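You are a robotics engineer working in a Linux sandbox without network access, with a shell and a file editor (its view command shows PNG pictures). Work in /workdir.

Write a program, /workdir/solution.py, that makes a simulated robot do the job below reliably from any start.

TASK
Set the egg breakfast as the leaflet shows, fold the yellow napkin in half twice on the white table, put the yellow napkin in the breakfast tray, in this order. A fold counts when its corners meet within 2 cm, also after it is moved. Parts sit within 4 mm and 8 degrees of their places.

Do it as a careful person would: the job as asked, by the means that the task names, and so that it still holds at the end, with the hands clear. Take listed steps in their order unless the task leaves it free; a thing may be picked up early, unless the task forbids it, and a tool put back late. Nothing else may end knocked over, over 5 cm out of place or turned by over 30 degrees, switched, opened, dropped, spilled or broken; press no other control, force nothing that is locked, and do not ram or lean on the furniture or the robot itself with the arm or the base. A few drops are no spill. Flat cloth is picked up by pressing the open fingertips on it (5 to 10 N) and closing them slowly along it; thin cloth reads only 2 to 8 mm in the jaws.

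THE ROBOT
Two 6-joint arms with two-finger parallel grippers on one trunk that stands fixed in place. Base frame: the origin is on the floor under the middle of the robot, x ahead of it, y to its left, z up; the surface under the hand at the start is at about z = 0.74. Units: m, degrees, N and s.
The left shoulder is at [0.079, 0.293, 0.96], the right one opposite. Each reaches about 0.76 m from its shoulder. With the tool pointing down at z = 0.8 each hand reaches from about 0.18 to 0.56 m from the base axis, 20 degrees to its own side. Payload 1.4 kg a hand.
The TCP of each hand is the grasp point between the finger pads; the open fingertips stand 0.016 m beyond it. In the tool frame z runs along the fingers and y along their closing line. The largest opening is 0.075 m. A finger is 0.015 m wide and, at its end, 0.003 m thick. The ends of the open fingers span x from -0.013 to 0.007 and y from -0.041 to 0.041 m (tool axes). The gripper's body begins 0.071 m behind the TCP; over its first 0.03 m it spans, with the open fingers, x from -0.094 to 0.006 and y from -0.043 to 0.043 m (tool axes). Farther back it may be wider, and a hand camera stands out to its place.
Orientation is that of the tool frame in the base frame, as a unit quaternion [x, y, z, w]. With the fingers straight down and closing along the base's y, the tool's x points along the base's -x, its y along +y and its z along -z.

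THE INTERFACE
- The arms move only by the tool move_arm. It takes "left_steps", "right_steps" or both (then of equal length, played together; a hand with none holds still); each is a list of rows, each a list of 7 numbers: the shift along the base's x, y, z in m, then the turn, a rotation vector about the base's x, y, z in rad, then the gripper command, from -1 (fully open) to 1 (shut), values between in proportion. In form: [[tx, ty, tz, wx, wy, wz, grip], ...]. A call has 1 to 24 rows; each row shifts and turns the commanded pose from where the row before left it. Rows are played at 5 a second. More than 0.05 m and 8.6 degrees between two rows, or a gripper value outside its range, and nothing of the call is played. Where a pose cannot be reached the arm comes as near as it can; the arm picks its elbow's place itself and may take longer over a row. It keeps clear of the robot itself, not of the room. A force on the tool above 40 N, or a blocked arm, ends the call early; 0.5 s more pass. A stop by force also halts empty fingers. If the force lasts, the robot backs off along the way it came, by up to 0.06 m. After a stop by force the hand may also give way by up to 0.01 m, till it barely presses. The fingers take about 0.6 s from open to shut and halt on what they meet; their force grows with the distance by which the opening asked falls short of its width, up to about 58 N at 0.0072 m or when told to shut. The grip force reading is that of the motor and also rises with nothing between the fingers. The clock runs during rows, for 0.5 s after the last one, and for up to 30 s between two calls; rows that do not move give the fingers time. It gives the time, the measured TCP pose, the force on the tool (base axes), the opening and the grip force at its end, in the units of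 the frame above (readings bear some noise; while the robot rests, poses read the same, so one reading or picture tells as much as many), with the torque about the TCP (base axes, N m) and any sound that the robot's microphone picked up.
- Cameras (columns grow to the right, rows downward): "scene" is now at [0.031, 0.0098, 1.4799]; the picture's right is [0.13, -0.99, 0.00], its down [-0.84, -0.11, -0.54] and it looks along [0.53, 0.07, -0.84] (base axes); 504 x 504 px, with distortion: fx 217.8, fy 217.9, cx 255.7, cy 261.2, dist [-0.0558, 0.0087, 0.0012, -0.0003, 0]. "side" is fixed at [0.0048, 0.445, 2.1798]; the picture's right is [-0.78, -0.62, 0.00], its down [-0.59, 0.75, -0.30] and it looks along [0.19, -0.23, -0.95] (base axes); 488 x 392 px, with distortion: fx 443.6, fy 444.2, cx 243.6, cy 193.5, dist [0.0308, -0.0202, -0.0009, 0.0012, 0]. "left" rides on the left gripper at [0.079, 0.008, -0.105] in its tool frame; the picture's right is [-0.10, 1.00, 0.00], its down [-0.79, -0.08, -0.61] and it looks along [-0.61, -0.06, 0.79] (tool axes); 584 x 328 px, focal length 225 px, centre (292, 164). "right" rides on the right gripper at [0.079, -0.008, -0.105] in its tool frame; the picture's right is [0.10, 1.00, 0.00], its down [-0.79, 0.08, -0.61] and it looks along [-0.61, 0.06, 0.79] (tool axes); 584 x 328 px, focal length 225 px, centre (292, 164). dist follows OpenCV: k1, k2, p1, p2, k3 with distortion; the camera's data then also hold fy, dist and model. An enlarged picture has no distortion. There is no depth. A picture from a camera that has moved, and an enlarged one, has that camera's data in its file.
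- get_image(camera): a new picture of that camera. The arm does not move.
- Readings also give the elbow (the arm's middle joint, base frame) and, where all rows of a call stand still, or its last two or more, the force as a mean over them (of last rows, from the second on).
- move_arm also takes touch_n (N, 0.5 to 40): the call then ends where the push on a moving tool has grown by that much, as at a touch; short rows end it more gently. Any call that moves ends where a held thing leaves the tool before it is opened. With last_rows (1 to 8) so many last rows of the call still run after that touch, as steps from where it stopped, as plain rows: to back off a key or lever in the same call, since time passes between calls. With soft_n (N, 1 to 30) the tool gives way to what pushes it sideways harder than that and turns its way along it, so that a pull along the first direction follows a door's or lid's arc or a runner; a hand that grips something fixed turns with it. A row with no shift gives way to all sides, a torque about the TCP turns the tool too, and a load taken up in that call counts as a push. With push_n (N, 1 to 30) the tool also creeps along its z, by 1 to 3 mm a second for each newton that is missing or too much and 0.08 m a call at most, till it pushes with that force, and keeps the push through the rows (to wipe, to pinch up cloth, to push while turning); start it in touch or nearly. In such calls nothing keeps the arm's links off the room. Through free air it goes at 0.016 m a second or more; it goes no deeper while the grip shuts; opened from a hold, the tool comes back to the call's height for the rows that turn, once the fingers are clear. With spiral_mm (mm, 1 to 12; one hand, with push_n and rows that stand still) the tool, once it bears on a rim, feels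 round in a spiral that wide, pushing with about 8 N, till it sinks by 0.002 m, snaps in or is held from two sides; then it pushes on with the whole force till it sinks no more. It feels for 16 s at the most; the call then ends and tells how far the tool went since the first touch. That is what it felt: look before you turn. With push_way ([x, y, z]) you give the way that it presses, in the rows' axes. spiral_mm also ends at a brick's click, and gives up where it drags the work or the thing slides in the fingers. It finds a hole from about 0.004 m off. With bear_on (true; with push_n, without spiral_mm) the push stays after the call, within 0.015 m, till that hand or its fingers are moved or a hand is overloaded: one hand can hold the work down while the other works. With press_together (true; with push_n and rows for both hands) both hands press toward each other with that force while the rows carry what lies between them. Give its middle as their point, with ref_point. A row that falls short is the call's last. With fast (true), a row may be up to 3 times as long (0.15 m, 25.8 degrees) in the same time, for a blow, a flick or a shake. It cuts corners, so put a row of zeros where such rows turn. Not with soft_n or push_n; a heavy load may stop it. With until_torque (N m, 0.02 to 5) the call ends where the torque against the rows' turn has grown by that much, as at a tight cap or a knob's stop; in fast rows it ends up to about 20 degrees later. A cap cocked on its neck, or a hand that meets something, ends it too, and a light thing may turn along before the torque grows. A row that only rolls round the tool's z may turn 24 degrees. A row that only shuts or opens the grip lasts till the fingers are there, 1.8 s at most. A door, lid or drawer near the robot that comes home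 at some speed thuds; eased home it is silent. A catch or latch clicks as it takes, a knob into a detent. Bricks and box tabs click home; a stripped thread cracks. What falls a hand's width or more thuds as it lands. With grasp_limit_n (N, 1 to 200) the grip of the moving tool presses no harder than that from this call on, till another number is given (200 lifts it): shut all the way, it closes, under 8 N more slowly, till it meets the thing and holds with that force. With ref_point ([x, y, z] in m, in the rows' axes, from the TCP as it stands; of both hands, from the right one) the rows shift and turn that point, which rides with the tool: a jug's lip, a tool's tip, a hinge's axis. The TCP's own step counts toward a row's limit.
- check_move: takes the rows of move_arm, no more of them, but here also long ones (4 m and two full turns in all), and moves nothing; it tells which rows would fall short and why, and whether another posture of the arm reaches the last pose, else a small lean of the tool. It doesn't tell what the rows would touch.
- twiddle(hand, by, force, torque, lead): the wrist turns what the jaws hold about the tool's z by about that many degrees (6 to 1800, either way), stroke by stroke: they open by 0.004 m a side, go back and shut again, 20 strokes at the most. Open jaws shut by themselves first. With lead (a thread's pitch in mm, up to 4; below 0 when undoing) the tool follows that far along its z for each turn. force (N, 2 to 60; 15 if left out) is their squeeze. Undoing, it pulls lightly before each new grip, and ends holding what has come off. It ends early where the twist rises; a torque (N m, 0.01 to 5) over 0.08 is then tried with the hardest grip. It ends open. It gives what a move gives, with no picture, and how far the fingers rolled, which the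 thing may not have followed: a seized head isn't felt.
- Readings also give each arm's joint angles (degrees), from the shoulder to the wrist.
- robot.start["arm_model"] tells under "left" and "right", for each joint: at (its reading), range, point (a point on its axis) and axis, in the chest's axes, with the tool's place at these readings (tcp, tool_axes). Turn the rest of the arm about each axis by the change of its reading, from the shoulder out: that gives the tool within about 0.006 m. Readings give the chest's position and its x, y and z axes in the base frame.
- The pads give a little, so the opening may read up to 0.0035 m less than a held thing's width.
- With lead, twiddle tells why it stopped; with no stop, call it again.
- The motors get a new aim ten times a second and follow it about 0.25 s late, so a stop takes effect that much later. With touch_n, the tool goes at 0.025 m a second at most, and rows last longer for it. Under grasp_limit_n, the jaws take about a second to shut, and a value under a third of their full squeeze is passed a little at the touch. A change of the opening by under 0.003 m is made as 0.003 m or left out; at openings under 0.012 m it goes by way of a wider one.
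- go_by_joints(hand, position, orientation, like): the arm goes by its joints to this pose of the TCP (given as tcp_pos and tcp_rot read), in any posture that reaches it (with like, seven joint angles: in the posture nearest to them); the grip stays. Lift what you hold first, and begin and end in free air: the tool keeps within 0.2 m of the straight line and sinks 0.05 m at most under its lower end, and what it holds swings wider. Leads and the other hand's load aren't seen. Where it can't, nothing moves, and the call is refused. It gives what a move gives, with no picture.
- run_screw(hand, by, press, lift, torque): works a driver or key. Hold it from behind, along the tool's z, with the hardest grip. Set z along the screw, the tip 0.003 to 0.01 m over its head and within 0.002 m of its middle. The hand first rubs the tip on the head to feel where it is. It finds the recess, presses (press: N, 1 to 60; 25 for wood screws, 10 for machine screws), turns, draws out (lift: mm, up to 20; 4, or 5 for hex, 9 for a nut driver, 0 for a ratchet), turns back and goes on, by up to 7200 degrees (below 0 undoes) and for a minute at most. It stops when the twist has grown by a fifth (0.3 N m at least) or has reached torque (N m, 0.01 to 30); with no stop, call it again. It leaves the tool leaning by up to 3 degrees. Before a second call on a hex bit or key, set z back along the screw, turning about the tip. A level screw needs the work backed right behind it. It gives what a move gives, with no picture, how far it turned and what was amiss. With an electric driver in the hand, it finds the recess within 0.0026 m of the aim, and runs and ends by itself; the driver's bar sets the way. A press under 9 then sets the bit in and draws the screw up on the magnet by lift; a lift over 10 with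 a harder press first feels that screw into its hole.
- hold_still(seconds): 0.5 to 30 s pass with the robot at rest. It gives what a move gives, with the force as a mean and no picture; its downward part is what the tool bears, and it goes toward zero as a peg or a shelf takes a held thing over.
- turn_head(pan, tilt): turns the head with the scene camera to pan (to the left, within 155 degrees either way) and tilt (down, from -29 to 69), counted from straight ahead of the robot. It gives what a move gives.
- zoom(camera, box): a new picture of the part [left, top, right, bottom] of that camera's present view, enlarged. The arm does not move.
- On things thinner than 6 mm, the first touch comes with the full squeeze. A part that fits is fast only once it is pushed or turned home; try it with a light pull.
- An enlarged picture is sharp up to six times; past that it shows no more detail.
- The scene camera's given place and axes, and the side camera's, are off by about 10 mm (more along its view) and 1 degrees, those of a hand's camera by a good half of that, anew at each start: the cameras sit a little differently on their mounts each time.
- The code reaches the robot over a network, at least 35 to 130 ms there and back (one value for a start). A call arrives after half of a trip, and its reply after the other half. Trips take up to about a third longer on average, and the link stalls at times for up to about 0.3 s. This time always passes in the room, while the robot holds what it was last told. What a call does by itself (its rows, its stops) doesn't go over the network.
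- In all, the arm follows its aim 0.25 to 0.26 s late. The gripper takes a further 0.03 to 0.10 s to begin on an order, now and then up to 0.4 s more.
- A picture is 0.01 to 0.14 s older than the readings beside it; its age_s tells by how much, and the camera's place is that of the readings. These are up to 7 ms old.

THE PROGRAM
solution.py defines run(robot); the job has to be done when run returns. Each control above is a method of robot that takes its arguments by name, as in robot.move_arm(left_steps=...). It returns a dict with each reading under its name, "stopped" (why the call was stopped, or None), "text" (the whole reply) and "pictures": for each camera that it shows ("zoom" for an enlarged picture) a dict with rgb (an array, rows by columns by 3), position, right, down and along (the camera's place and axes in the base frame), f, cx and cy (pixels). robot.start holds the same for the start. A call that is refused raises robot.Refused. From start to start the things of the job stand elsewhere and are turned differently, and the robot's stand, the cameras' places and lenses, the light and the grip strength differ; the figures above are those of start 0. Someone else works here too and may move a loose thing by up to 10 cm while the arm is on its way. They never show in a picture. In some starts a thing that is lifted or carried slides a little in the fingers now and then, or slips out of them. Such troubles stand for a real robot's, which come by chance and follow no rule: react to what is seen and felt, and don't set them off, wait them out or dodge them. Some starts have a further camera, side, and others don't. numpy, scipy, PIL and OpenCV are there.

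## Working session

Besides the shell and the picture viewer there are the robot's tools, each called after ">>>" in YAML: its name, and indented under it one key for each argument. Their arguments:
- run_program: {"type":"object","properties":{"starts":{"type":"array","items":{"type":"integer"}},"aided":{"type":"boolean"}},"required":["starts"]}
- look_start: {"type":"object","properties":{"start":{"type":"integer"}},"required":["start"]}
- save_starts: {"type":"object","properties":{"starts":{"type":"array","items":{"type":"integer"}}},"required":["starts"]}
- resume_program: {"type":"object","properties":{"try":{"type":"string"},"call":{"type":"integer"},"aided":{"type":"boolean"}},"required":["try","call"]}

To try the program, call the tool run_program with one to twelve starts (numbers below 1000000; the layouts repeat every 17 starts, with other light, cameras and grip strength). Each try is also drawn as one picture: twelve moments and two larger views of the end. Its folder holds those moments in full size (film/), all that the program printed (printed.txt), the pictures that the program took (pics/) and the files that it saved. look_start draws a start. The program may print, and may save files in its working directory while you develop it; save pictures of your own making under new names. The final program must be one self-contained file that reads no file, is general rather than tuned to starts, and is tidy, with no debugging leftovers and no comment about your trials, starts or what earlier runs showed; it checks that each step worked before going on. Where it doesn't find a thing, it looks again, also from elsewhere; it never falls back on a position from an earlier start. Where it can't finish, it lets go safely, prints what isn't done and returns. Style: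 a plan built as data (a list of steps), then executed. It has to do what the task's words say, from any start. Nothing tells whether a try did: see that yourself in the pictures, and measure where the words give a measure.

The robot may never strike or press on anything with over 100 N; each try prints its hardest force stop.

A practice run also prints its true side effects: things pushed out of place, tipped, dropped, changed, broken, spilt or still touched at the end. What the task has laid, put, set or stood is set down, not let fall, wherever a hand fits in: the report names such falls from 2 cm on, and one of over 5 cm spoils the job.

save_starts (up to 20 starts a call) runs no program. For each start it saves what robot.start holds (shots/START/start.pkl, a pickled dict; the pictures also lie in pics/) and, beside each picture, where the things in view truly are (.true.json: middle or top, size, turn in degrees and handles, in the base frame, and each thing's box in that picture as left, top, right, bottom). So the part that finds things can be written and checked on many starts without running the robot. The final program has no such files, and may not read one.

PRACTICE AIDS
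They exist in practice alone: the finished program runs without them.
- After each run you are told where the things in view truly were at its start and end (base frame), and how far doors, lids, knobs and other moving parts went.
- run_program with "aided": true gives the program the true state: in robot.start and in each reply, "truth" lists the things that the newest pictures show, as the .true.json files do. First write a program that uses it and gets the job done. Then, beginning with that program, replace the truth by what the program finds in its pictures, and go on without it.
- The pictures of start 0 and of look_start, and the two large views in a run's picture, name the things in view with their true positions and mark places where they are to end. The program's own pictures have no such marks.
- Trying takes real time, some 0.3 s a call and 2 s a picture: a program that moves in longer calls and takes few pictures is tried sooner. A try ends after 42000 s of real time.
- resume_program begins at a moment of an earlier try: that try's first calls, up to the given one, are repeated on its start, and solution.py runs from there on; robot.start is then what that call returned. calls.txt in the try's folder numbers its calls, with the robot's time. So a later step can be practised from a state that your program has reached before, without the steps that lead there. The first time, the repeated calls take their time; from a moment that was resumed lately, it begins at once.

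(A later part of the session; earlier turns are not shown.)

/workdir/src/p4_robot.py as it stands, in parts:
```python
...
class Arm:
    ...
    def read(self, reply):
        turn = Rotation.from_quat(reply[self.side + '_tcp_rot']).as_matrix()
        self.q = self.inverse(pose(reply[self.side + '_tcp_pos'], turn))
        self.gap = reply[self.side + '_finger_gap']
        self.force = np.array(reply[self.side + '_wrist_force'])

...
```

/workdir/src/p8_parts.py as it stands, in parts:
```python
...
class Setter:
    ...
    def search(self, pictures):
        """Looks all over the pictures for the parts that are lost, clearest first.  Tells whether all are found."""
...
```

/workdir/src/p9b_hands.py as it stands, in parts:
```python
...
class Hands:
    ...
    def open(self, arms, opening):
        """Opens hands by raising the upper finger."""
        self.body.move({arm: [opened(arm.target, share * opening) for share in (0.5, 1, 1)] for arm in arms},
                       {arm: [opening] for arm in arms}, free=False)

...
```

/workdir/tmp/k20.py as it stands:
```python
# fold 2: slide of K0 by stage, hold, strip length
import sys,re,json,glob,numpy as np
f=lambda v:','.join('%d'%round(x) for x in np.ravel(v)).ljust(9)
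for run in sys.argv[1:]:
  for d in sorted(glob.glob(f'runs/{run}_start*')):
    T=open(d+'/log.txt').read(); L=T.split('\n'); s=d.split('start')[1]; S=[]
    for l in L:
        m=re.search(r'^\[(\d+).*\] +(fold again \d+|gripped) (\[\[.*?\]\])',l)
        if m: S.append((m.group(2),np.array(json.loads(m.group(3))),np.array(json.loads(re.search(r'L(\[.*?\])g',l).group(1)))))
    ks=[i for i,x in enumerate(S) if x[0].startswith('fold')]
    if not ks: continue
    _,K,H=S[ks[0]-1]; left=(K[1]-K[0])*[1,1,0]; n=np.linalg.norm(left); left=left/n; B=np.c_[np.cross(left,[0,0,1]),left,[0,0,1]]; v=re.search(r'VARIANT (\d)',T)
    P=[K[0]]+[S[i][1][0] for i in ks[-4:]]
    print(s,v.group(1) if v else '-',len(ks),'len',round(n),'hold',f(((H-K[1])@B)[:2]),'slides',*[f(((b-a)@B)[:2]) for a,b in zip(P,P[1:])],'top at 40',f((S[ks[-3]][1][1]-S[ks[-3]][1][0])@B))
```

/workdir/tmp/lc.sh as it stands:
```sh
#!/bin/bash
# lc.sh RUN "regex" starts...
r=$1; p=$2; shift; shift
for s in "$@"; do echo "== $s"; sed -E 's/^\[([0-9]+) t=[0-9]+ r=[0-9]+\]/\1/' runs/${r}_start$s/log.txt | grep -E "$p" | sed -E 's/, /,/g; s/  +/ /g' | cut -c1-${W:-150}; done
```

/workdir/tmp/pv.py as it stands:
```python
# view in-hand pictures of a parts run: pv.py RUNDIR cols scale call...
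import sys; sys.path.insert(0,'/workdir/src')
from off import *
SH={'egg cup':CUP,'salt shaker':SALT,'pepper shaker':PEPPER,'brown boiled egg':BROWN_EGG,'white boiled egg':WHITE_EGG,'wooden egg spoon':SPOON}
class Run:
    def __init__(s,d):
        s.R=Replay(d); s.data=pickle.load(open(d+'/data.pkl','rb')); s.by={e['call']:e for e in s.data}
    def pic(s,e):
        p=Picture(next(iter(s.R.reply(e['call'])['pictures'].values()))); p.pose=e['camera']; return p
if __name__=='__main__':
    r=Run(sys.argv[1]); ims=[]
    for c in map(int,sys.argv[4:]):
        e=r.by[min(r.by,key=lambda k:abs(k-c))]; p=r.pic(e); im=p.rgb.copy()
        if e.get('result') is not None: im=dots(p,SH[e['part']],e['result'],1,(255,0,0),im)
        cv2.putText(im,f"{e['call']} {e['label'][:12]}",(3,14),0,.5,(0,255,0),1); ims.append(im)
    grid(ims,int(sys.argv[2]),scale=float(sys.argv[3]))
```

```bash
cd /workdir && cat tmp/mv.txt | head -20; python3 tmp/k17.py 041; python3 tmp/k18.py 041; python3 tmp/k20.py 041; W=140 tmp/lc.sh 041 "TROUBLE|ENDED" 332 333 334 335 336 337 338 339 340 341 342 343 | paste -sd' ' | fold -w 200
```

```text
runs/020_start1 breakfast tray 0 0 [57.] 0.96
runs/020_start1 breakfast tray 0 1 [57.] 0.96
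runs/020_start1 breakfast tray 1 1 [57.] 0.98
runs/020_start1 breakfast tray 1 2 [57.] 0.98
runs/020_start1 breakfast tray 2 2 [57.] 1.01
runs/020_start1 breakfast tray 2 3 [57.] 1.01
runs/020_start1 breakfast tray 3 3 [57.] 9
runs/020_start1 breakfast tray 3 4 [57.] 1.01
runs/020_start1 breakfast tray 4 4 [57.] 1.01
runs/020_start1 breakfast tray 4 5 [57.] 1.01
runs/020_start1 breakfast tray 5 5 [57.] 1.01
runs/020_start1 breakfast tray 5 6 [57.] 1.01
runs/020_start1 breakfast tray 6 6 [57.] 9
runs/020_start1 breakfast tray 6 7 [57.] 0.97
runs/020_start1 breakfast tray 7 7 [57.] 0.97
runs/020_start1 breakfast tray 7 8 [57.] 0.97
runs/020_start1 breakfast tray 8 8 [57.] 9
runs/020_start1 breakfast tray 8 9 [57.] 0.93
runs/020_start1 breakfast tray 9 9 [57.] 0.93
runs/020_start1 breakfast tray 9 10 [57.] 0.93
332  R 35,-35,16    33,-6,26     16,-12,14    14,-6,10     1,3          | L 38,-19,11    21,2,21      13,1,1       7,2,1        -1,0        
333  R 27,-45,19    15,-5,11     10,-8,1      10,-7,1      0,0          | L 29,-18,13    12,-1,20     7,-1,9       6,0,1        -1,0        
334  R 35,-28,7     32,-8,22     17,-4,6      11,0,0       -2,-1        | L 34,-17,15    19,0,23      9,-5,14      7,-2,6       1,2         
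335  R 31,-34,18    17,3,19      8,-4,1       8,-6,1       -1,-3        | L 33,-17,14    17,-4,21     13,-5,1      10,-5,1      1,3         
336  R 28,-31,19    8,0,15       -1,-1,0      -1,-1,0      -1,-1        | L 29,-18,12    14,-1,19     -3,-3,2      -4,-2,1      0,1         
337  R 32,-38,16    31,-7,24     5,-20,14     5,-14,10     0,0          | L 33,-20,14    15,2,23      8,0,6        8,2,1        0,2         
338  R 34,-31,2     25,7,7       14,3,-8      7,6,-2       -10,-4       | L 30,-24,12    15,-3,22     4,-7,1       4,-7,1       3,4         
339  R 26,-47,15    12,3,21      -4,-11,1     -3,-7,1      0,-2         | L 29,-19,13    14,-5,20     9,-5,7       9,-4,8       1,2         
340  R 29,-36,19    19,-5,24     1,-16,2      0,-8,1       -1,-1        | L 29,-21,13    14,2,24      -1,-4,6      -2,-4,0      0,2         
341  R 40,-53,6     29,-17,4     23,-14,-4    24,-13,-5    -20,-4       | L 35,-16,12    17,2,21      14,1,2       6,-1,1       1,3         
342  R 34,-27,17    27,-3,23     18,-2,6      10,0,0       0,-1         | L 36,-22,10    23,-1,19     13,-4,9      8,-3,3       0,1         
343  R 28,-37,19    17,4,23      11,0,4       11,1,4       0,1          | L 35,-19,12    18,1,21      10,0,1       5,0,2        0,0         
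R mean [ 32. -37.  14.] [22. -3. 18.] [10. -7.  3.] [ 8. -5.  2.] [-3. -1. -1.] sd [4. 8. 6.] [8. 6. 7.] [8. 7. 6.] [7. 6. 4.] [6. 2. 2.]
L mean [ 33. -19.  13.] [17. -1. 21.] [ 8. -3.  5.] [ 5. -2.  2.] [0. 2. 0.] sd [3. 2. 1.] [3. 2. 2.] [5. 3. 4.] [4. 3. 2.] [1. 1. 0.]
332 14,6,10     7,2,1       30,20,16    9,9,24      13,9,23     -19,-48     | -10,5       -1,-6       | 0,13,13     13,2,11     25 24 29
333 10,7,1      6,0,1       31,20,15    3,17,21     9,17,20     -19,-48     | 2,-3        1,-7        | 7,13,11     13,10,2     19 13 16
334 11,0,0      7,-2,6      37,20,11    14,9,21     20,11,18    -19,-47     | 3,-6        3,-8        | 16,3,5      23,2,4      24 16 22
335 8,6,1       10,-5,1     29,20,16    6,9,27      16,14,21    -18,-50     | -7,2        -1,-8       | -1,11,10    15,6,1      21 20 22
336 -1,1,0      -4,-2,1     25,15,18    2,11,27     -4,11,24    -21,-48     | -1,-4       -2,-6       | 1,7,5       -6,5,1      9 11 14
337 5,14,10     8,2,1       33,14,15    5,7,22      12,6,22     -23,-45     | -7,1        0,-6        | 0,9,3       13,1,5      16 18 16
338 7,-6,-2     4,-7,1      36,17,7     12,7,17     15,14,11    -17,-50     | 1,-4        4,-10       | 14,1,-2     19,3,-5     20 11 13
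339 -4,7,1      9,-4,8      28,10,15    5,3,21      10,10,15    -19,-46     | -1,-2       5,-11       | 4,2,5       15,0,8      19 20 16
340 0,8,1       -2,-4,0     29,21,16    0,11,24     -3,11,21    -16,-52     | -6,-2       8,-14       | -6,10,0     6,-2,1      17 18 13
341 23,16,-5    6,-1,1      49,19,6     32,1,16     29,5,12     -15,-48     | -4,-1       1,-7        | 29,0,-4     31,-2,-4    31 21 16
342 10,-1,0     8,-3,3      29,14,16    7,5,24      14,8,21     -20,-47     | -9,8        3,-7        | -1,13,0     17,1,1      22 21 22
343 11,0,4      5,0,2       29,15,15    4,9,19      9,9,18      -17,-46     | 1,2         3,-7        | 5,11,17     12,2,1      21 18 115
mean [8. 5. 2.] [ 5. -2.  2.] [32. 17. 14.] [ 8.  8. 22.] [12. 10. 19.] [ -3.  -0. -17.] [  2.  -8. -17.] [6. 8. 5.] [14.  2.  2.]
sd   [7. 6. 4.] [4. 3. 2.] [6. 3. 4.] [8. 4. 3.] [8. 3. 4.] [4. 4. 6.] [3. 2. 4.] [9. 5. 6.] [9. 3. 4.]
332 - 4 len 350 hold 22,-22    slides 0,-1      0,-1      1,-4      -1,1      top at 40 10,11,47 
333 - 4 len 353 hold 26,-17    slides 2,-3      2,-9      1,-10     -2,1      top at 40 3,19,44  
334 - 4 len 346 hold 23,-18    slides 1,-1      0,-1      1,-5      0,0       top at 40 9,10,39  
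335 - 4 len 354 hold 21,-18    slides 0,0       0,-1      0,-1      0,0       top at 40 6,11,46  
336 - 4 len 353 hold 25,-20    slides 0,0       0,-1      0,-6      0,0       top at 40 1,10,48  
337 - 4 len 349 hold 27,-12    slides 0,-1      0,0       0,-4      -1,-1     top at 40 4,9,41   
338 - 4 len 351 hold 22,-21    slides 1,-2      0,-6      1,-10     -1,1      top at 40 13,7,38  
339 - 4 len 351 hold 24,-17    slides 2,-4      -1,0      1,-3      0,-1      top at 40 5,9,46   
340 - 4 len 350 hold 25,-16    slides 1,-2      0,-2      -1,0      0,-1      top at 40 5,11,47  
341 - 4 len 346 hold 17,-19    slides 0,0       0,0       1,0       -1,0      top at 40 27,6,39  
342 - 4 len 348 hold 19,-21    slides 0,0       0,-2      1,-1      0,0       top at 40 9,9,49   
343 - 4 len 346 hold 22,-14    slides 4,-4      -1,0      -1,-1     0,0       top at 40 5,14,43  
== 332 == 333 == 334 == 335 == 336 == 337 == 338 == 339 == 340 == 341 165 TROUBLE short the napkin's hem is not to be seen 165 TROUBLE draw the napkin's hem is not to be seen 186 TROUBLE jutting the n
apkin's hem is not to be seen 186 TROUBLE present the napkin's hem is not to be seen == 342 == 343
```

```bash
cd /workdir && cat tmp/k17.py tmp/k18.py; sed -E 's/^\[([0-9]+) t=[0-9]+ r=[0-9]+\]/\1/' runs/041_start343/log.txt | awk '/FOLD 2/{f=1} f' | sed -E 's/, /,/g; s/  +/ /g' | cut -c1-190
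```

```text
# fold 1: errors (top minus lower; ahead, outward, z) at landing, after release, after tidy
import sys,re,json,glob,numpy as np
f=lambda v:','.join('%d'%round(x) for x in np.ravel(v)).ljust(12); A=[]
for run in sys.argv[1:]:
  for d in sorted(glob.glob(f'runs/{run}_start*')):
    L=open(d+'/log.txt').read().split('\n'); s=d.split('start')[1]; S={}
    for l in L:
        m=re.search(r'^\[(\d+).*\] +(fold \d|release \d|FOLD \d|lay out \d) (\[\[.*?\]\])',l)
        if m: S[m.group(2)]=(np.array(json.loads(m.group(3))),{a:np.array(json.loads(r.group(1))) for a in 'LR' for r in [re.search(a+r'(\[.*?\])g',l)] if r})
    if 'FOLD 1' not in S: continue
    last=[k for k in S if re.match(r'fold \d',k)][-1]; rel=[k for k in S if k.startswith('release')][-1]
    K,H=S[last]; left=K[1]-K[0]; left[2]=0; left=left/np.linalg.norm(left); ahead=np.cross(left,[0,0,1]); row=[]
    sl=next((l.split('SLACK ')[1] for l in L if 'SLACK' in l),'')
    for arm,(t,b),sg in (('R',(3,0),-1),('L',(2,1),1)):
        B=np.c_[ahead,sg*left,[0,0,1]]; row.append([(H[arm]-K[b])@B,(K[t]-K[b])@B,(S[rel][0][t]-S[rel][0][b])@B,(S['FOLD 1'][0][t]-S['FOLD 1'][0][b])@B,(S[rel][0][b]-K[b])@B])
    A.append(row); print(s,sl,'R',*map(f,row[0][:4]),f(row[0][4][:2]),'| L',*map(f,row[1][:4]),f(row[1][4][:2]))
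A=np.array(A); np.set_printoptions(precision=0,suppress=True,linewidth=200)
for a in (0,1): print('RL'[a],'mean',*A[:,a].mean(0),'sd',*A[:,a].std(0))
# fold 2: (ahead, left, z) relative to K0
import sys,re,json,glob,numpy as np
f=lambda v:','.join('%d'%round(x) for x in np.ravel(v)).ljust(11); A=[]
for run in sys.argv[1:]:
  for d in sorted(glob.glob(f'runs/{run}_start*')):
    L=open(d+'/log.txt').read().split('\n'); s=d.split('start')[1]; S={}
    for l in L:
        m=re.search(r'^\[(\d+).*\] +(fold again \d|FOLD \d|IN tray) (\[\[.*?\]\])',l)
        if m: S[m.group(2)]=(np.array(json.loads(m.group(3))),{a:np.array(json.loads(r.group(1))) for a in 'LR' for r in [re.search(a+r'(\[.*?\])g',l)] if r})
    if 'FOLD 2' not in S: continue
    ks=[k for k in S if k.startswith('fold again')]; K=S['FOLD 1'][0]; left=(K[1]-K[0])*[1,1,0]; left=left/np.linalg.norm(left); B=np.c_[np.cross(left,[0,0,1]),left,[0,0,1]]
    (Kh,H),Kr,Kt=S[ks[-2]],S[ks[-1]][0],S['FOLD 2'][0]; out=(S[ks[-1]][1].get('L',H['L'])-H['L'])@B
    mx=lambda K:int(round(max(np.linalg.norm(a-b) for a in K for b in K)))
    row=[(K[3]-K[0])@B,(K[2]-K[1])@B,(H['L']-Kh[0])@B,(Kh[1]-Kh[0])@B,(Kh[2]-Kh[0])@B,(Kr[1]-Kh[1])@B,(Kr[2]-Kh[2])@B,(Kr[1]-Kr[0])@B,(Kr[2]-Kr[0])@B]; A.append(row)
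    print(s,*map(f,row[:5]),f(out[:2]),'|',f(row[5][:2]),f(row[6][:2]),'|',f(row[7]),f(row[8]),mx(Kr),mx(Kt),mx(S['IN tray'][0]) if 'IN tray' in S else '')
A=np.array(A); np.set_printoptions(precision=0,suppress=True,linewidth=200); print('mean',*A.mean(0)); print('sd  ',*A.std(0))
202 FOLD 2 [[414,137,0],[418,148,13],[427,138,1],[425,139,1]] [[4,11,13],[13,1,1],[11,2,1]] max 18 
203 survey [179,165] 96 [[161,166],[-17,155],[4,-3],[171,17]] seen [[414,137,0],[418,148,13],[427,138,1],[425,139,1]] [[4,11,13],[13,1,1],[11,2,1]] max 18
208 felt [0. 0. 1.] [ 0.1 -0.1 4.2]
211 stroke [462,186] [33,226] did [32,227] 
212 wheel 0 [[462,480,0],[471,472,14],[456,467,1],[459,469,1]] [[9,-8,14],[-6,-13,1],[-3,-11,1]] max 20 L[493,414,62]g0.0
215 survey [175,170] -16 [[101,-208],[163,-42],[3,-3],[-41,-156]] seen [[462,480,0],[471,472,14],[456,467,1],[459,469,1]] [[9,-8,14],[-6,-13,1],[-3,-11,1]] max 20
220 felt [0. 0. 1.] [ 0.1 -0.1 2.4]
222 stroke [497,417] [0,27] did [0,26] 
223 present 3 [[460,504,-4],[469,496,17],[454,490,-1],[457,493,-2]] [[9,-8,21],[-6,-14,3],[-3,-11,2]] max 24 L[498,443,67]g0.0
225 jutting 462 over 36 moved [-3,1] true [[460,37,-4],[469,29,17],[454,23,-1],[457,26,-2]]
229 grip True hold [-15,31,-17] 
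230 gripped [[464,500,21],[487,457,25],[457,487,20],[460,489,20]] [[23,-43,4],[-7,-13,-1],[-4,-11,-1]] max 49 L[477,472,17]g1.7
233 put in tray 0 [[516,390,292],[561,314,134],[508,378,286],[511,381,286]] 3-0:[-5,-9,-6] L[529,367,278]g1.7
237 put in tray 1 [[526,-155,258],[603,-206,101],[524,-170,252],[526,-166,253]] 3-0:[0,-11,-5] L[547,-173,251]g1.7
241 put in tray 2 [[365,-28,33],[459,-104,37],[364,-43,30],[366,-39,30]] [[94,-76,4],[-1,-15,-3],[1,-11,-3]] max 121 L[387,-48,32]g1.7
245 put in tray 3 [[362,-21,6],[460,-104,36],[360,-44,17],[363,-36,14]] [[98,-83,30],[-2,-23,11],[1,-15,8]] max 132 L[355,-24,105]g17.7
245 TIDY right span 28 K032 u [0,-1,-5] v [-7,8,15] z [0,8,11] max 26
254 short [0,19] K032 u [-1,-2,-6] v [-7,10,17] z [0,4,5] max 26
256 short [0,19] K032 u [-1,-2,-6] v [-7,10,17] z [0,4,5] max 26
261 pressed 1 gap 46.2 off -1 z 9 K032 u [-1,-2,-6] v [-7,9,16] z [0,1,1] max 24
263 squeezed gap 24.1 K032 u [0,0,-6] v [1,6,6] z [0,0,6] max 10
265 short [0,5] K032 u [1,-1,-7] v [-2,6,6] z [0,0,2] max 11
265 TIDIED K032 u [1,-1,-7] v [-2,6,6] z [0,0,2] max 11
268 IN tray [[363,-26,6],[453,-93,33],[357,-35,8],[362,-34,6]] [[90,-67,27],[-6,-9,2],[-1,-8,0]] max 115 
268 bed [[-79,-76,0],[-1,4,27],[-71,-83,2],[-71,-78,0]]
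```

```bash
cd /workdir && cat tmp/cz.py | head -20; python3 tmp/cz.py "FOLD 2" .25 4 041:332 041:333 041:334 041:335 041:336 041:337 041:338 041:339 041:340 041:341 041:342 041:343; python3 - <<'E'
import glob,re,json,numpy as np
for name,idx in (('SHEET',0),('STRIP',1),('PACKET',2)):
    Z=[]
    for d in sorted(glob.glob('runs/03[789]_start*')+glob.glob('runs/04[01]_start*')):
        L=open(d+'/log.txt').read().split('\n'); k=0; last=None
        for l in L:
            if 'FOLD 1' in l: k=1
            if 'FOLD 2' in l: k=2
            m=re.search(r'jutting.*true (\[\[.*\]\])',l)
            if m: last=np.array(json.loads(m[1]))
            if '] grip ' in l and k==idx and last is not None:
                P=last[[[2],[1,2],[0,1,2,3]][idx]]; Z.append((P[:,2].min(),P[:,2].max(),P[:,1].max()))
    Z=np.array(Z); print(name,len(Z),'lowest',np.percentile(Z[:,0],[0,5,50,100]),'highest',np.percentile(Z[:,1],[0,50,95,100]),'over',np.percentile(Z[:,2],[0,5,50,95,100]))
E
```

```text
# crops of the head zoom around the packet: cz.py label size run:start ...
import sys,re; sys.path.insert(0,'tmp'); sys.path.insert(0,'src')
from pv import *
ims=[]; labels=sys.argv[1].split(','); size=float(sys.argv[2])
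for a in sys.argv[4:]:
    run,s=a.split(':'); d=f'runs/{run}_start{s}'; r=Run(d); L=open(d+'/log.txt').read().split('\n')
    for lab in labels:
        k=[int(l[1:].split()[0]) for l in L if re.search(r'\] +'+lab+r' \[\[',l)][0]; e=r.by[k]; p=r.pic(e); K=e['K']; c=K[0]+[.07,.085,0] if lab!='FOLD 1' else K[0]+[.07,.17,0]
        n=330; w=n*(1.7 if lab=='FOLD 1' else 1); u,v=np.meshgrid(np.arange(int(w)),np.arange(n)); P=np.c_[(c[0]+(n/2-v)*size/n).ravel(),(c[1]+(w/2-u)*size/n).ravel(),np.full(u.size,TABLE+.004)]
        q=p.project(P).reshape(n,-1,2).astype(np.float32); im=cv2.remap(p.rgb,q[...,0],q[...,1],cv2.INTER_CUBIC); im=np.clip((im.astype(float)-40)*200/np.percentile(im,90),0,255).astype(np.uint8).copy()
        for i,Q in enumerate(K):
            Q=p.onto(p.project(Q),TABLE+.004); x,y=int(w/2-(Q[1]-c[1])*n/size),int(n/2-(Q[0]-c[0])*n/size); cv2.circle(im,(x,y),2,[(255,0,0),(0,160,0),(0,0,255),(0,0,0)][i],-1)
        cv2.putText(im,s,(2,12),0,.45,(255,0,0),1); ims.append(im)
cols=int(sys.argv[3]); rows=[np.hstack(ims[i:i+cols]) for i in range(0,len(ims),cols)]; W=max(r.shape[1] for r in rows)
cv2.imwrite('tmp/m.png',np.vstack([np.pad(r,((0,0),(0,W-r.shape[1]),(0,0))) for r in rows])[...,::-1])
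SHEET 60 lowest [-16.   -12.05  -6.    -4.  ] highest [-16.  -6.  -4.  -4.] over [24.   24.95 28.   31.05 32.  ]
STRIP 58 lowest [-21. -13.  -5.  -1.] highest [-15.  -2.   7.  15.] over [22. 23. 28. 32. 35.]
PACKET 45 lowest [-35.  -20.8  -7.    3. ] highest [-16.    1.   13.6  17. ] over [32. 33. 37. 42. 49.]
```

View /workdir/tmp/m.png

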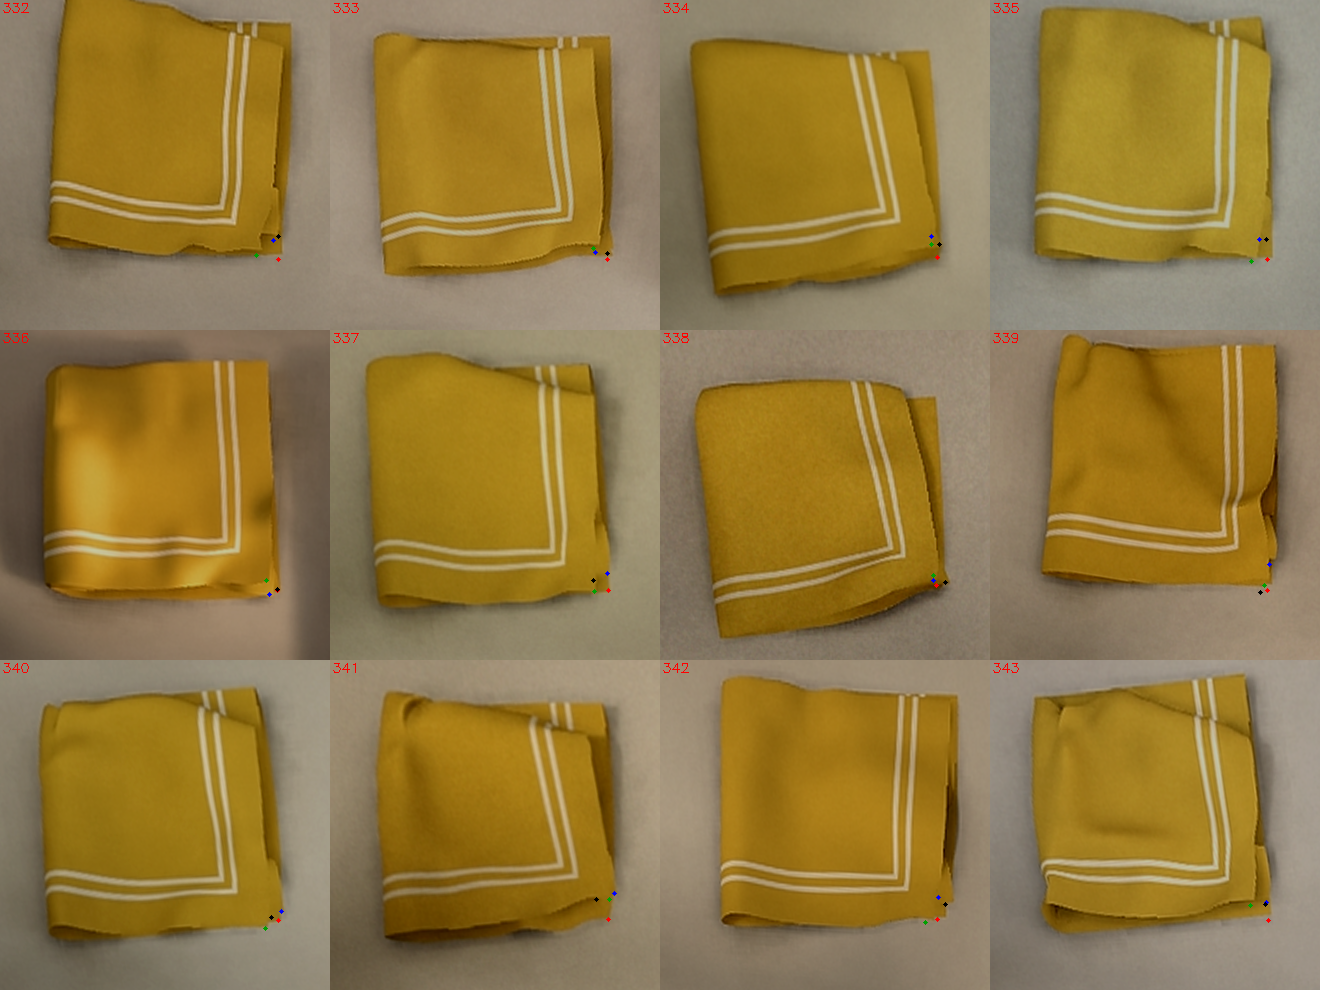

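```bash
cd /workdir && for s in 341 338 334 332 337; do echo == $s; sed -E 's/^\[([0-9]+) t=[0-9]+ r=[0-9]+\]/\1/' runs/041_start$s/log.txt | awk '/straddle/{f=1} /FOLD 1/{print; exit} f' | grep -vE "survey|hem err|pressed|hang|both|lay out [01]" | sed -E 's/, /,/g; s/  +/ /g; s/\[\[.*\]\] //' | cut -c1-120; done; sed -n '/^class Arm/,/^class Body/p' src/p4_robot.py | grep -n "def \|SLACK\|FRICTION" 
```

```text
== 341
73 straddle 37 [39,-19,-16] 
81 insets [16,49] tail 34 skew -5
90 lay out 2 3-0:[59,20,65] 2-1:[40,2,80] L[448,475,67]g1.5 R[479,195,74]g1.5
93 sight left moved [5,0] err [0,-2]
94 sight right moved [-11,8] err [3,8]
96 fold 0 3-0:[35,23,33] 2-1:[29,4,50] L[441,477,40]g1.5 R[456,199,47]g1.5
99 sight left moved [0,1] err [-1,-1]
100 sight right moved [10,0] err [12,9]
102 fold 1 3-0:[28,19,4] 2-1:[17,3,21] L[427,477,12]g1.5 R[452,196,18]g1.5
107 release 0 3-0:[22,16,-4] 2-1:[16,1,21] L[427,477,12]g1.5 R[404,194,79]g17.5
110 release 1 3-0:[22,16,-4] 2-1:[14,2,2] L[394,513,83]g17.5 R[403,194,79]g17.5
113 TIDY left span 28 K12 u [1,15] v [-4,-5] z [0,2] max 14
119 short [17,0] K12 u [1,15] v [-4,-4] z [0,2] max 14
121 short [16,0] K12 u [1,15] v [-4,-4] z [0,2] max 14
128 squeezed gap 23.6 K12 u [8,15] v [-2,-3] z [0,1] max 7
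130 short [10,0] K12 u [7,15] v [-2,-2] z [0,1] max 8
132 short [9,0] K12 u [7,15] v [-2,-2] z [0,1] max 8
138 squeezed gap 25.5 K12 u [10,17] v [-1,-2] z [0,0] max 6
140 short [7,0] K12 u [8,15] v [-1,-2] z [0,0] max 6
142 short [7,0] K12 u [8,15] v [-1,-2] z [0,0] max 6
147 squeezed gap 23.6 K12 u [11,19] v [0,-2] z [0,0] max 7
149 short [6,0] K12 u [10,17] v [-1,-2] z [0,0] max 6
151 short [7,0] K12 u [10,17] v [-1,-2] z [0,0] max 6
156 squeezed gap 23.2 K12 u [14,21] v [0,-2] z [0,0] max 6
157 TIDIED K12 u [12,18] v [-1,0] z [0,1] max 6
157 TIDY left span 28 K03 u [1,14] v [-7,17] z [9,4] max 27
163 short [15,20] K03 u [1,15] v [-7,17] z [8,3] max 28
165 TROUBLE short the napkin's hem is not to be seen
165 TROUBLE draw the napkin's hem is not to be seen
165 TIDIED K03 u [1,15] v [-7,17] z [8,3] max 28
168 FOLD 1 3-0:[23,15,-5] 2-1:[6,-1,1] 
== 338
64 straddle 37 [39,-16,-12] 
71 insets [20,28] tail 33 skew -9
79 lay out 2 3-0:[43,-9,56] 2-1:[46,-3,83] L[466,359,71]g1.5 R[475,56,74]g1.5
82 sight left moved [0,1] err [0,-2]
83 sight right moved [2,7] err [1,5]
85 fold 0 3-0:[34,-6,31] 2-1:[30,0,51] L[453,362,41]g1.5 R[465,60,48]g1.5
88 sight left moved [0,0] err [0,-2]
89 sight right moved [2,0] err [3,4]
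91 fold 1 3-0:[25,-6,7] 2-1:[15,-2,22] L[438,360,12]g1.5 R[452,59,15]g1.5
96 release 0 3-0:[13,-3,-7] 2-1:[12,-6,22] L[438,361,12]g1.5 R[407,65,78]g17.7
99 release 1 3-0:[14,-3,-8] 2-1:[4,-7,1] L[408,400,83]g17.7 R[407,65,78]g17.7
102 TIDY left span 28 K12 u [3,7] v [-3,4] z [0,1] max 8
108 short [5,3] K12 u [3,7] v [-3,4] z [0,1] max 8
108 TIDIED K12 u [3,7] v [-3,4] z [0,1] max 8
108 TIDY left span 28 K03 u [5,2] v [-5,8] z [11,3] max 16
114 short [0,13] K03 u [7,2] v [-7,8] z [10,3] max 17
116 short [0,14] K03 u [7,2] v [-7,8] z [10,3] max 17
123 squeezed gap 24.5 K03 u [8,1] v [-2,12] z [0,2] max 16
125 short [2,12] K03 u [6,1] v [-2,12] z [4,4] max 15
127 short [1,13] K03 u [6,1] v [-2,12] z [4,4] max 15
134 squeezed gap 22.4 K03 u [7,1] v [6,12] z [0,0] max 8
136 short [0,6] K03 u [7,1] v [6,12] z [7,6] max 9
138 short [1,4] K03 u [7,1] v [6,12] z [7,6] max 9
145 squeezed gap 26.2 K03 u [8,1] v [8,16] z [0,0] max 11
147 short [0,5] K03 u [7,1] v [8,15] z [6,4] max 9
147 TIDIED K03 u [7,1] v [8,15] z [6,4] max 9
149 FOLD 1 3-0:[7,-6,-2] 2-1:[4,-7,1] 
== 334
65 straddle 37 [22,-17,-8] 
72 insets [18,27] tail 33 skew -8
80 lay out 2 3-0:[47,-3,70] 2-1:[43,-1,81] L[449,431,69]g1.7 R[469,124,73]g1.7
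83 sight left moved [3,1] err [1,-2]
84 sight right moved [3,5] err [6,1]
86 fold 0 3-0:[39,-2,42] 2-1:[31,2,51] L[439,434,42]g1.7 R[461,126,46]g1.7
89 sight left moved [-1,0] err [0,-2]
90 sight right moved [1,0] err [7,1]
92 fold 1 3-0:[31,10,22] 2-1:[19,1,23] L[425,433,15]g1.7 R[447,125,16]g1.7
97 release 0 3-0:[16,6,5] 2-1:[18,0,23] L[425,433,15]g1.7 R[401,124,74]g17.6
100 release 1 3-0:[17,5,6] 2-1:[9,-4,14] L[390,467,80]g17.6 R[401,125,75]g17.6
103 TIDY left span 28 K12 u [1,10] v [-1,3] z [0,14] max 17
109 short [7,0] K12 u [1,9] v [-1,2] z [0,6] max 10
111 short [7,0] K12 u [1,9] v [-1,2] z [0,6] max 10
118 squeezed gap 24.9 K12 u [5,11] v [-1,1] z [0,2] max 7
120 short [6,0] K12 u [3,10] v [-1,2] z [0,6] max 10
122 short [6,0] K12 u [3,10] v [-1,2] z [0,6] max 10
127 squeezed gap 23.8 K12 u [7,15] v [-1,2] z [0,8] max 11
129 short [5,0] K12 u [4,11] v [0,2] z [0,6] max 9
129 TIDIED K12 u [4,11] v [0,2] z [0,6] max 9
129 TIDY left span 28 K03 u [0,4] v [-1,16] z [5,11] max 19
136 short [1,13] K03 u [1,2] v [-2,17] z [5,2] max 19
138 short [1,15] K03 u [1,2] v [-2,17] z [5,2] max 19
145 squeezed gap 22.7 K03 u [2,3] v [6,16] z [0,5] max 11
147 short [1,7] K03 u [3,3] v [5,17] z [6,7] max 12
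149 short [3,5] K03 u [3,3] v [5,17] z [6,7] max 12
156 squeezed gap 24.6 K03 u [3,2] v [8,17] z [0,3] max 9
158 short [1,5] K03 u [3,3] v [6,17] z [7,7] max 11
158 TIDIED K03 u [3,3] v [6,17] z [7,7] max 11
160 FOLD 1 3-0:[11,1,0] 2-1:[7,-2,6] 
== 332
54 straddle 37 [31,-18,-10] 
61 insets [18,32] tail 34 skew -5
69 lay out 2 3-0:[56,-1,78] 2-1:[49,-2,79] L[455,373,65]g1.6 R[450,73,73]g1.6
72 sight left moved [-5,1] err [-1,-4]
73 sight right moved [2,8] err [5,5]
75 fold 0 3-0:[47,2,50] 2-1:[30,2,50] L[437,377,39]g1.6 R[441,77,46]g1.6
78 sight left moved [0,0] err [-1,-4]
79 sight right moved [1,1] err [5,5]
81 fold 1 3-0:[33,7,26] 2-1:[21,2,21] L[423,377,11]g1.6 R[426,77,16]g1.6
86 release 0 3-0:[16,12,14] 2-1:[21,2,21] L[423,377,11]g1.6 R[378,80,78]g17.5
89 release 1 3-0:[16,12,14] 2-1:[13,1,1] L[393,414,79]g17.5 R[378,81,78]g17.5
92 TIDY left span 28 K12 u [-5,8] v [-5,-5] z [0,1] max 13
98 short [13,0] K12 u [-5,8] v [-5,-5] z [0,1] max 13
100 short [13,0] K12 u [-5,8] v [-5,-5] z [0,1] max 13
106 squeezed gap 25.1 K12 u [1,8] v [-4,-4] z [0,1] max 7
108 short [9,0] K12 u [-1,8] v [-4,-4] z [0,1] max 9
110 short [9,0] K12 u [-1,8] v [-4,-4] z [0,1] max 9
115 squeezed gap 24.0 K12 u [3,11] v [-3,-5] z [0,1] max 8
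117 short [8,0] K12 u [1,9] v [-4,-4] z [0,1] max 8
119 short [8,0] K12 u [1,9] v [-4,-4] z [0,1] max 8
124 squeezed gap 25.1 K12 u [5,11] v [-2,-5] z [0,1] max 7
126 short [5,0] K12 u [4,10] v [-3,-4] z [0,1] max 6
126 TIDIED K12 u [4,10] v [-3,-4] z [0,1] max 6
126 TIDY left span 28 K03 u [3,14] v [-4,12] z [0,14] max 24
133 short [8,8] K03 u [3,12] v [-4,13] z [0,12] max 23
135 short [7,11] K03 u [3,12] v [-4,13] z [0,12] max 23
141 squeezed gap 23.8 K03 u [3,12] v [1,13] z [0,12] max 19
143 short [6,7] K03 u [3,12] v [-1,13] z [0,12] max 21
145 short [8,5] K03 u [3,12] v [-1,13] z [0,12] max 21
150 squeezed gap 25.7 K03 u [4,14] v [3,14] z [0,12] max 19
152 short [7,5] K03 u [4,12] v [0,14] z [0,10] max 19
154 short [8,5] K03 u [4,12] v [0,14] z [0,10] max 19
161 squeezed gap 24.3 K03 u [8,14] v [0,13] z [0,12] max 19
163 short [5,6] K03 u [7,13] v [-1,13] z [0,10] max 18
163 TIDIED K03 u [7,13] v [-1,13] z [0,10] max 18
165 FOLD 1 3-0:[14,6,10] 2-1:[7,2,1] 
== 337
84 straddle 37 [33,-19,-9] 
91 insets [20,32] tail 33 skew -4
99 lay out 2 3-0:[41,6,78] 2-1:[46,-2,78] L[447,419,64]g1.7 R[455,125,73]g1.7
102 sight left moved [-3,3] err [1,-3]
103 sight right moved [14,4] err [2,4]
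105 fold 0 3-0:[47,9,56] 2-1:[29,4,54] L[433,425,43]g1.7 R[459,128,49]g1.7
108 sight left moved [0,1] err [1,-2]
109 sight right moved [-1,1] err [2,4]
111 fold 1 3-0:[30,9,24] 2-1:[15,3,23] L[419,425,14]g1.7 R[442,127,16]g1.7
116 release 0 3-0:[3,20,14] 2-1:[16,3,23] L[419,426,13]g1.7 R[395,121,80]g18.5
119 release 1 3-0:[3,20,14] 2-1:[8,1,6] L[385,460,82]g17.5 R[394,121,80]g18.5
122 TIDY left span 28 K12 u [3,12] v [0,-1] z [0,6] max 10
128 short [9,0] K12 u [3,12] v [0,-1] z [0,5] max 9
130 short [9,0] K12 u [3,12] v [0,-1] z [0,5] max 9
135 squeezed gap 23.8 K12 u [7,14] v [1,0] z [0,1] max 7
137 short [8,0] K12 u [5,13] v [1,-1] z [0,2] max 8
139 short [8,0] K12 u [5,13] v [1,-1] z [0,2] max 8
144 squeezed gap 25.4 K12 u [9,17] v [2,-1] z [0,1] max 8
146 short [4,0] K12 u [8,17] v [1,-1] z [0,1] max 9
146 TIDIED K12 u [8,17] v [1,-1] z [0,1] max 9
146 TIDY left span 28 K03 u [1,20] v [0,5] z [0,14] max 25
153 short [8,3] K03 u [1,16] v [0,5] z [0,9] max 19
155 short [9,2] K03 u [1,16] v [0,5] z [0,9] max 19
160 squeezed gap 23.1 K03 u [6,16] v [0,5] z [0,8] max 14
162 short [5,2] K03 u [4,17] v [0,5] z [0,10] max 18
162 TIDIED K03 u [4,17] v [0,5] z [0,10] max 18
164 FOLD 1 3-0:[4,14,10] 2-1:[8,3,1] 
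6:    FRICTION = np.radians([0.3, 0.85, 0.6, 0.5, 0.35, 0.4])
15:    def __init__(self, side, start):
22:        self.lag = np.c_[np.zeros(6), self.FRICTION]
23:        self.doubt = np.array([np.diag([f, f / 4]) ** 2 for f in self.FRICTION])
26:    def read(self, reply):
32:    def links(self, q):
42:    def forward(self, q):
45:    def spheres(self, T, opening):
56:    def guard(self, T):
67:    def inverse(self, T):
83:    def slip(self, q, errors):
88:    def true(self, q, errors):
93:    def pose(self):
97:    def target(self):
101:    def joints(self, T):
106:    def margin(self, T):
111:    def slack(self, T):
119:    def line(self, T, speed=0.12, start=None):
125:    def sweep(self, T, speed=0.18, rise=0.0, start=None):
133:    def aim_at(self, T, push):
140:    def give(self, q, push):
147:    def learn(self, before):
152:            self.doubt[j] += np.diag([0.3, 0.15]) ** 2 * self.FRICTION[j] ** 2 * (0.05 + min(travel, 1))
154:            noise = 0.06 * DEG if way else self.FRICTION[j]
158:        self.lag[:, 1] = np.clip(self.lag[:, 1], 0.3 * self.FRICTION, 2.5 * self.FRICTION)
160:    def lose_track(self):
165:        self.doubt[:, 0, 0] += (2 * self.FRICTION) ** 2
168:def eased(length, speed):
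175:def beyond(rows, done):
180:def grip_command(opening):
```

```bash
cd /workdir && python3 tmp/k17.py 039 040 041 | tail -2; python3 tmp/k18.py 040 041 | tail -2; W=130 tmp/lc.sh 041 "^(1[5-9]|2[0-4])[0-9] (sight left|grip True|corner)" 341 334 338 332| paste -sd' ' | fold -w 220; for s in 332 333 334 335 336 337 338 339 340 341 342; do echo == $s; sed -E 's/^\[([0-9]+) t=[0-9]+ r=[0-9]+\]/\1/' runs/041_start$s/log.txt | grep -E "K0321" | awk '/TIDY/{print; getline; print; n=0; next} /TIDIED/{print}' | sed -E 's/, /,/g; s/  +/ /g; s/span 28//; s/K0321//'; done
```

```text
R mean [ 31. -35.  16.] [19. -2. 20.] [ 8. -7.  3.] [ 6. -4.  2.] [-2. -1. -0.] sd [3. 6. 4.] [8. 5. 6.] [7. 6. 4.] [6. 4. 3.] [5. 2. 1.]
L mean [ 32. -19.  12.] [15. -0. 21.] [ 7. -2.  3.] [ 4. -3.  2.] [1. 1. 0.] sd [3. 4. 1.] [4. 3. 2.] [5. 4. 3.] [ 5. 10.  2.] [1. 1. 0.]
mean [6. 5. 2.] [ 4. -2.  2.] [31. 17. 15.] [ 7.  8. 22.] [ 9. 10. 19.] [ -2.  -2. -16.] [  2.  -8. -15.] [5. 6. 6.] [11.  3.  4.]
sd   [6. 5. 4.] [6. 3. 3.] [6. 4. 3.] [7. 5. 3.] [9. 4. 4.] [4. 4. 5.] [2. 3. 5.] [9. 7. 6.] [10.  5.  6.]
== 341 195 grip True hold [-28,21,-12]  198 corner moved [8,-3] err [8,0] 203 sight left moved [1,4] err [11,-1] 207 sight left moved [7,0] err [-9,-12] == 334 181 grip True hold [-27,22,-13]  184 corner moved [-6,-2] er
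r [1,-2] 189 sight left moved [5,2] err [-4,-2] 193 sight left moved [4,0] err [-1,0] 248 grip True hold [-14,26,-16]  == 338 171 grip True hold [-27,23,-12]  174 corner moved [-11,-2] err [-5,-1] 179 sight left moved [5
,-4] err [0,-7] 183 sight left moved [2,-6] err [1,-6] 238 grip True hold [-14,27,-16]  == 332 186 grip True hold [-28,22,-13]  189 corner moved [2,-3] err [3,-3] 194 sight left moved [-4,3] err [1,-4] 198 sight left mov
ed [1,-1] err [3,-4]
== 332
207 TIDY left   u [3,3,5,16] v [-2,17,11,-2] z [0,4,11,13] max 25
214 short [6,0]  u [5,4,6,18] v [-5,13,9,-4] z [0,0,6,10] max 24
253 TIDIED  u [15,15,18,30] v [-7,11,6,-7] z [0,0,3,7] max 24
297 TIDY right   u [2,3,10,23] v [-4,13,6,-5] z [2,5,10,4] max 27
305 short [18,0]  u [1,1,8,22] v [-4,14,8,-5] z [0,0,4,2] max 28
314 TIDIED  u [8,0,7,21] v [-3,15,8,-5] z [0,0,4,2] max 29
== 333
200 TIDY right   u [4,4,14,17] v [-2,12,10,5] z [0,1,2,11] max 19
207 short [26,5]  u [3,3,13,16] v [-2,12,10,5] z [0,1,2,5] max 16
230 TIDIED  u [3,3,12,13] v [0,5,4,4] z [0,0,2,7] max 13
275 TIDY right   u [1,1,10,13] v [-6,-3,2,2] z [0,0,7,8] max 16
284 short [6,0]  u [-3,-2,6,10] v [-4,-1,3,3] z [0,0,1,7] max 16
284 TIDIED  u [-3,-2,6,10] v [-4,-1,3,3] z [0,0,1,7] max 16
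== 334
201 TIDY left   u [3,0,6,6] v [0,16,23,16] z [7,14,11,12] max 24
207 short [3,14]  u [3,-1,5,5] v [-1,13,23,16] z [5,6,5,6] max 24
218 TIDIED  u [3,0,6,6] v [4,14,20,13] z [4,4,4,6] max 16
264 TIDY left   u [-6,-4,1,5] v [-6,1,14,4] z [6,13,18,21] max 24
271 short [5,7]  u [-6,-5,-1,2] v [-6,-1,14,3] z [3,2,12,14] max 22
271 TIDIED  u [-6,-5,-1,2] v [-6,-1,14,3] z [3,2,12,14] max 22
== 335
201 TIDY left   u [3,4,10,14] v [-1,14,14,-2] z [0,1,1,10] max 21
207 short [4,0]  u [3,5,10,15] v [-2,13,13,-4] z [0,1,1,2] max 20
207 TIDIED  u [3,5,10,15] v [-2,13,13,-4] z [0,1,1,2] max 20
252 TIDY right   u [6,3,8,18] v [-15,4,6,-12] z [0,0,1,4] max 22
261 short [8,0]  u [6,3,8,18] v [-15,4,6,-12] z [0,0,1,1] max 22
261 TIDIED  u [6,3,8,18] v [-15,4,6,-12] z [0,0,1,1] max 22
== 336
171 TIDY left   u [2,1,6,9] v [6,5,0,7] z [0,1,1,5] max 9
177 short [3,7]  u [3,2,7,10] v [4,3,-2,6] z [0,1,1,3] max 8
187 TIDIED  u [2,2,8,11] v [5,5,1,9] z [0,1,1,6] max 11
233 TIDY right   u [3,1,12,12] v [-1,-2,-6,7] z [0,1,4,4] max 14
241 short [6,10]  u [3,1,11,12] v [-1,-2,-6,7] z [0,1,1,2] max 14
241 TIDIED  u [3,1,11,12] v [-1,-2,-6,7] z [0,1,1,2] max 14
== 337
216 TIDY left   u [0,11,1,9] v [2,9,15,1] z [0,1,5,3] max 16
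222 short [4,0]  u [1,12,0,11] v [2,8,14,-1] z [0,2,1,4] max 18
222 TIDIED  u [1,12,0,11] v [2,8,14,-1] z [0,2,1,4] max 18
276 TIDY left   u [-16,-2,-10,6] v [-4,1,6,-10] z [0,8,9,8] max 24
283 short [21,0]  u [-17,-4,-12,4] v [-6,0,5,-10] z [0,1,1,2] max 23
292 TIDIED  u [-5,-5,-5,-4] v [-8,-1,5,-11] z [0,5,4,6] max 16
== 338
192 TIDY left   u [9,3,13,11] v [-2,8,17,12] z [7,2,2,5] max 20
199 short [4,12]  u [11,4,14,12] v [-6,5,14,9] z [6,2,2,3] max 21
209 TIDIED  u [11,5,14,14] v [1,6,8,11] z [6,1,1,2] max 11
254 TIDY right   u [-4,-4,6,7] v [-5,-4,3,7] z [5,13,16,19] max 21
263 short [3,1]  u [-3,-5,4,4] v [-5,-4,3,6] z [4,4,3,5] max 13
263 TIDIED  u [-3,-5,4,4] v [-5,-4,3,6] z [4,4,3,5] max 13
== 339
201 TIDY right   u [3,8,3,5] v [-2,-4,13,2] z [0,1,8,5] max 19
208 short [0,2]  u [3,8,2,5] v [-2,-4,15,1] z [0,1,6,1] max 20
208 TIDIED  u [3,8,2,5] v [-2,-4,15,1] z [0,1,6,1] max 20
254 TIDY right   u [10,13,9,18] v [-8,-8,8,-6] z [0,1,5,3] max 17
263 short [6,1]  u [9,12,9,17] v [-8,-7,8,-5] z [0,1,2,1] max 16
263 TIDIED  u [9,12,9,17] v [-8,-7,8,-5] z [0,1,2,1] max 16
== 340
243 TIDY left   u [4,9,2,14] v [4,6,10,-2] z [0,1,1,0] max 17
249 short [6,0]  u [5,10,2,15] v [3,5,9,-3] z [0,1,2,0] max 18
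249 TIDIED  u [5,10,2,15] v [3,5,9,-3] z [0,1,2,0] max 18
293 TIDY left   u [-8,-4,-7,6] v [-5,-1,2,-4] z [0,3,4,3] max 15
299 short [12,3]  u [-8,-4,-8,5] v [-5,-1,2,-5] z [0,1,3,3] max 15
310 TIDIED  u [-3,-2,-4,7] v [-6,-2,0,-5] z [0,1,3,3] max 13
== 341
215 TIDY left   u [2,11,-2,0] v [-5,23,26,24] z [8,2,4,4] max 31
221 short [0,19]  u [2,12,-2,0] v [-6,22,25,24] z [6,2,4,4] max 31
230 TIDIED  u [4,13,-2,3] v [3,18,23,18] z [1,1,1,1] max 21
275 TIDY left   u [-2,6,-3,3] v [1,14,16,11] z [1,9,11,10] max 18
281 short [5,6]  u [-2,5,-4,2] v [0,14,16,11] z [2,3,4,4] max 16
281 TIDIED  u [-2,5,-4,2] v [0,14,16,11] z [2,3,4,4] max 16
== 342
247 TIDY left   u [10,5,11,23] v [-1,10,16,-2] z [0,0,1,0] max 22
254 short [9,0]  u [11,5,11,24] v [-2,10,15,-3] z [0,0,1,1] max 23
294 TIDIED  u [25,18,23,34] v [-4,7,12,-6] z [0,1,2,0] max 21
340 TIDY right   u [1,-3,3,15] v [-3,9,15,-3] z [0,1,2,1] max 22
348 short [10,0]  u [1,-3,3,15] v [-3,9,14,-3] z [0,1,2,1] max 22
348 TIDIED  u [1,-3,3,15] v [-3,9,14,-3] z [0,1,2,1] max 22
```

```bash
cd /workdir && for r in 035 036 037 038; do echo $r; python3 tmp/k17.py $r 2>/dev/null | tail -2; done; python3 tmp/k18.py 035 036 037 038 039 040 2>/dev/null | awk '{split($7,a,","); if (a[2]>-44 || /mean|sd/) print}'; ls runs | cut -c1-3 | uniq -c | tail -12 | paste -sd' '
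```

```text
035
R mean [ 30. -38.  22.] [20. -5. 26.] [ 1. -8.  5.] [ 0. -5.  2.] [-1. -1. -0.] sd [ 4. 11.  1.] [ 7. 11.  6.] [7. 9. 3.] [7. 9. 2.] [1. 2. 1.]
L mean [ 32. -21.  14.] [17. -0. 22.] [ 6. -1.  3.] [ 4. -2.  3.] [1. 1. 0.] sd [3. 3. 2.] [4. 3. 2.] [6. 4. 3.] [6. 5. 4.] [1. 1. 0.]
036
037
R mean [ 31. -33.  20.] [18. -2. 21.] [10. -3.  4.] [ 8. -1.  3.] [-2. -1.  0.] sd [15.  4.  1.] [15. 13.  7.] [17.  4.  5.] [19.  4.  4.] [3. 2. 0.]
L mean [ 30. -19.  13.] [15. -2. 20.] [ 7. -4.  4.] [ 4. -3.  2.] [-0.  1.  0.] sd [12.  4.  1.] [13.  3.  2.] [16.  5.  4.] [11.  6.  2.] [2. 1. 0.]
038
R mean [ 26. -32.  20.] [12. -1. 24.] [-2. -7.  4.] [-3. -4.  3.] [-2. -3.  0.] sd [2. 5. 2.] [9. 4. 7.] [8. 5. 5.] [8. 4. 5.] [2. 2. 0.]
L mean [ 25. -21.  16.] [ 8. -1. 25.] [-4. -5.  3.] [-4. -4.  2.] [1. 3. 0.] sd [2. 3. 1.] [1. 2. 2.] [5. 3. 4.] [5. 3. 2.] [1. 2. 0.]
305 8,5,2       5,-1,1      31,15,14    10,5,20     12,8,17     -18,-43     | -5,-3       1,-10       | 6,4,2       14,0,3      14 13 14
mean [3. 4. 3.] [ 2. -3.  2.] [27. 16. 16.] [ 2.  7. 23.] [ 2. 10. 20.] [ -2.  -3. -17.] [  1.  -8. -15.] [0. 4. 7.] [4. 2. 5.]
sd   [11.  6.  3.] [7. 5. 3.] [6. 6. 1.] [7. 5. 3.] [10.  7.  3.] [5. 4. 6.] [3. 3. 6.] [9. 7. 5.] [10.  7.  5.]
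     12 030      12 031      12 032      12 033      12 034      12 035      12 036      12 037      12 038      12 039      12 040      12 041
```

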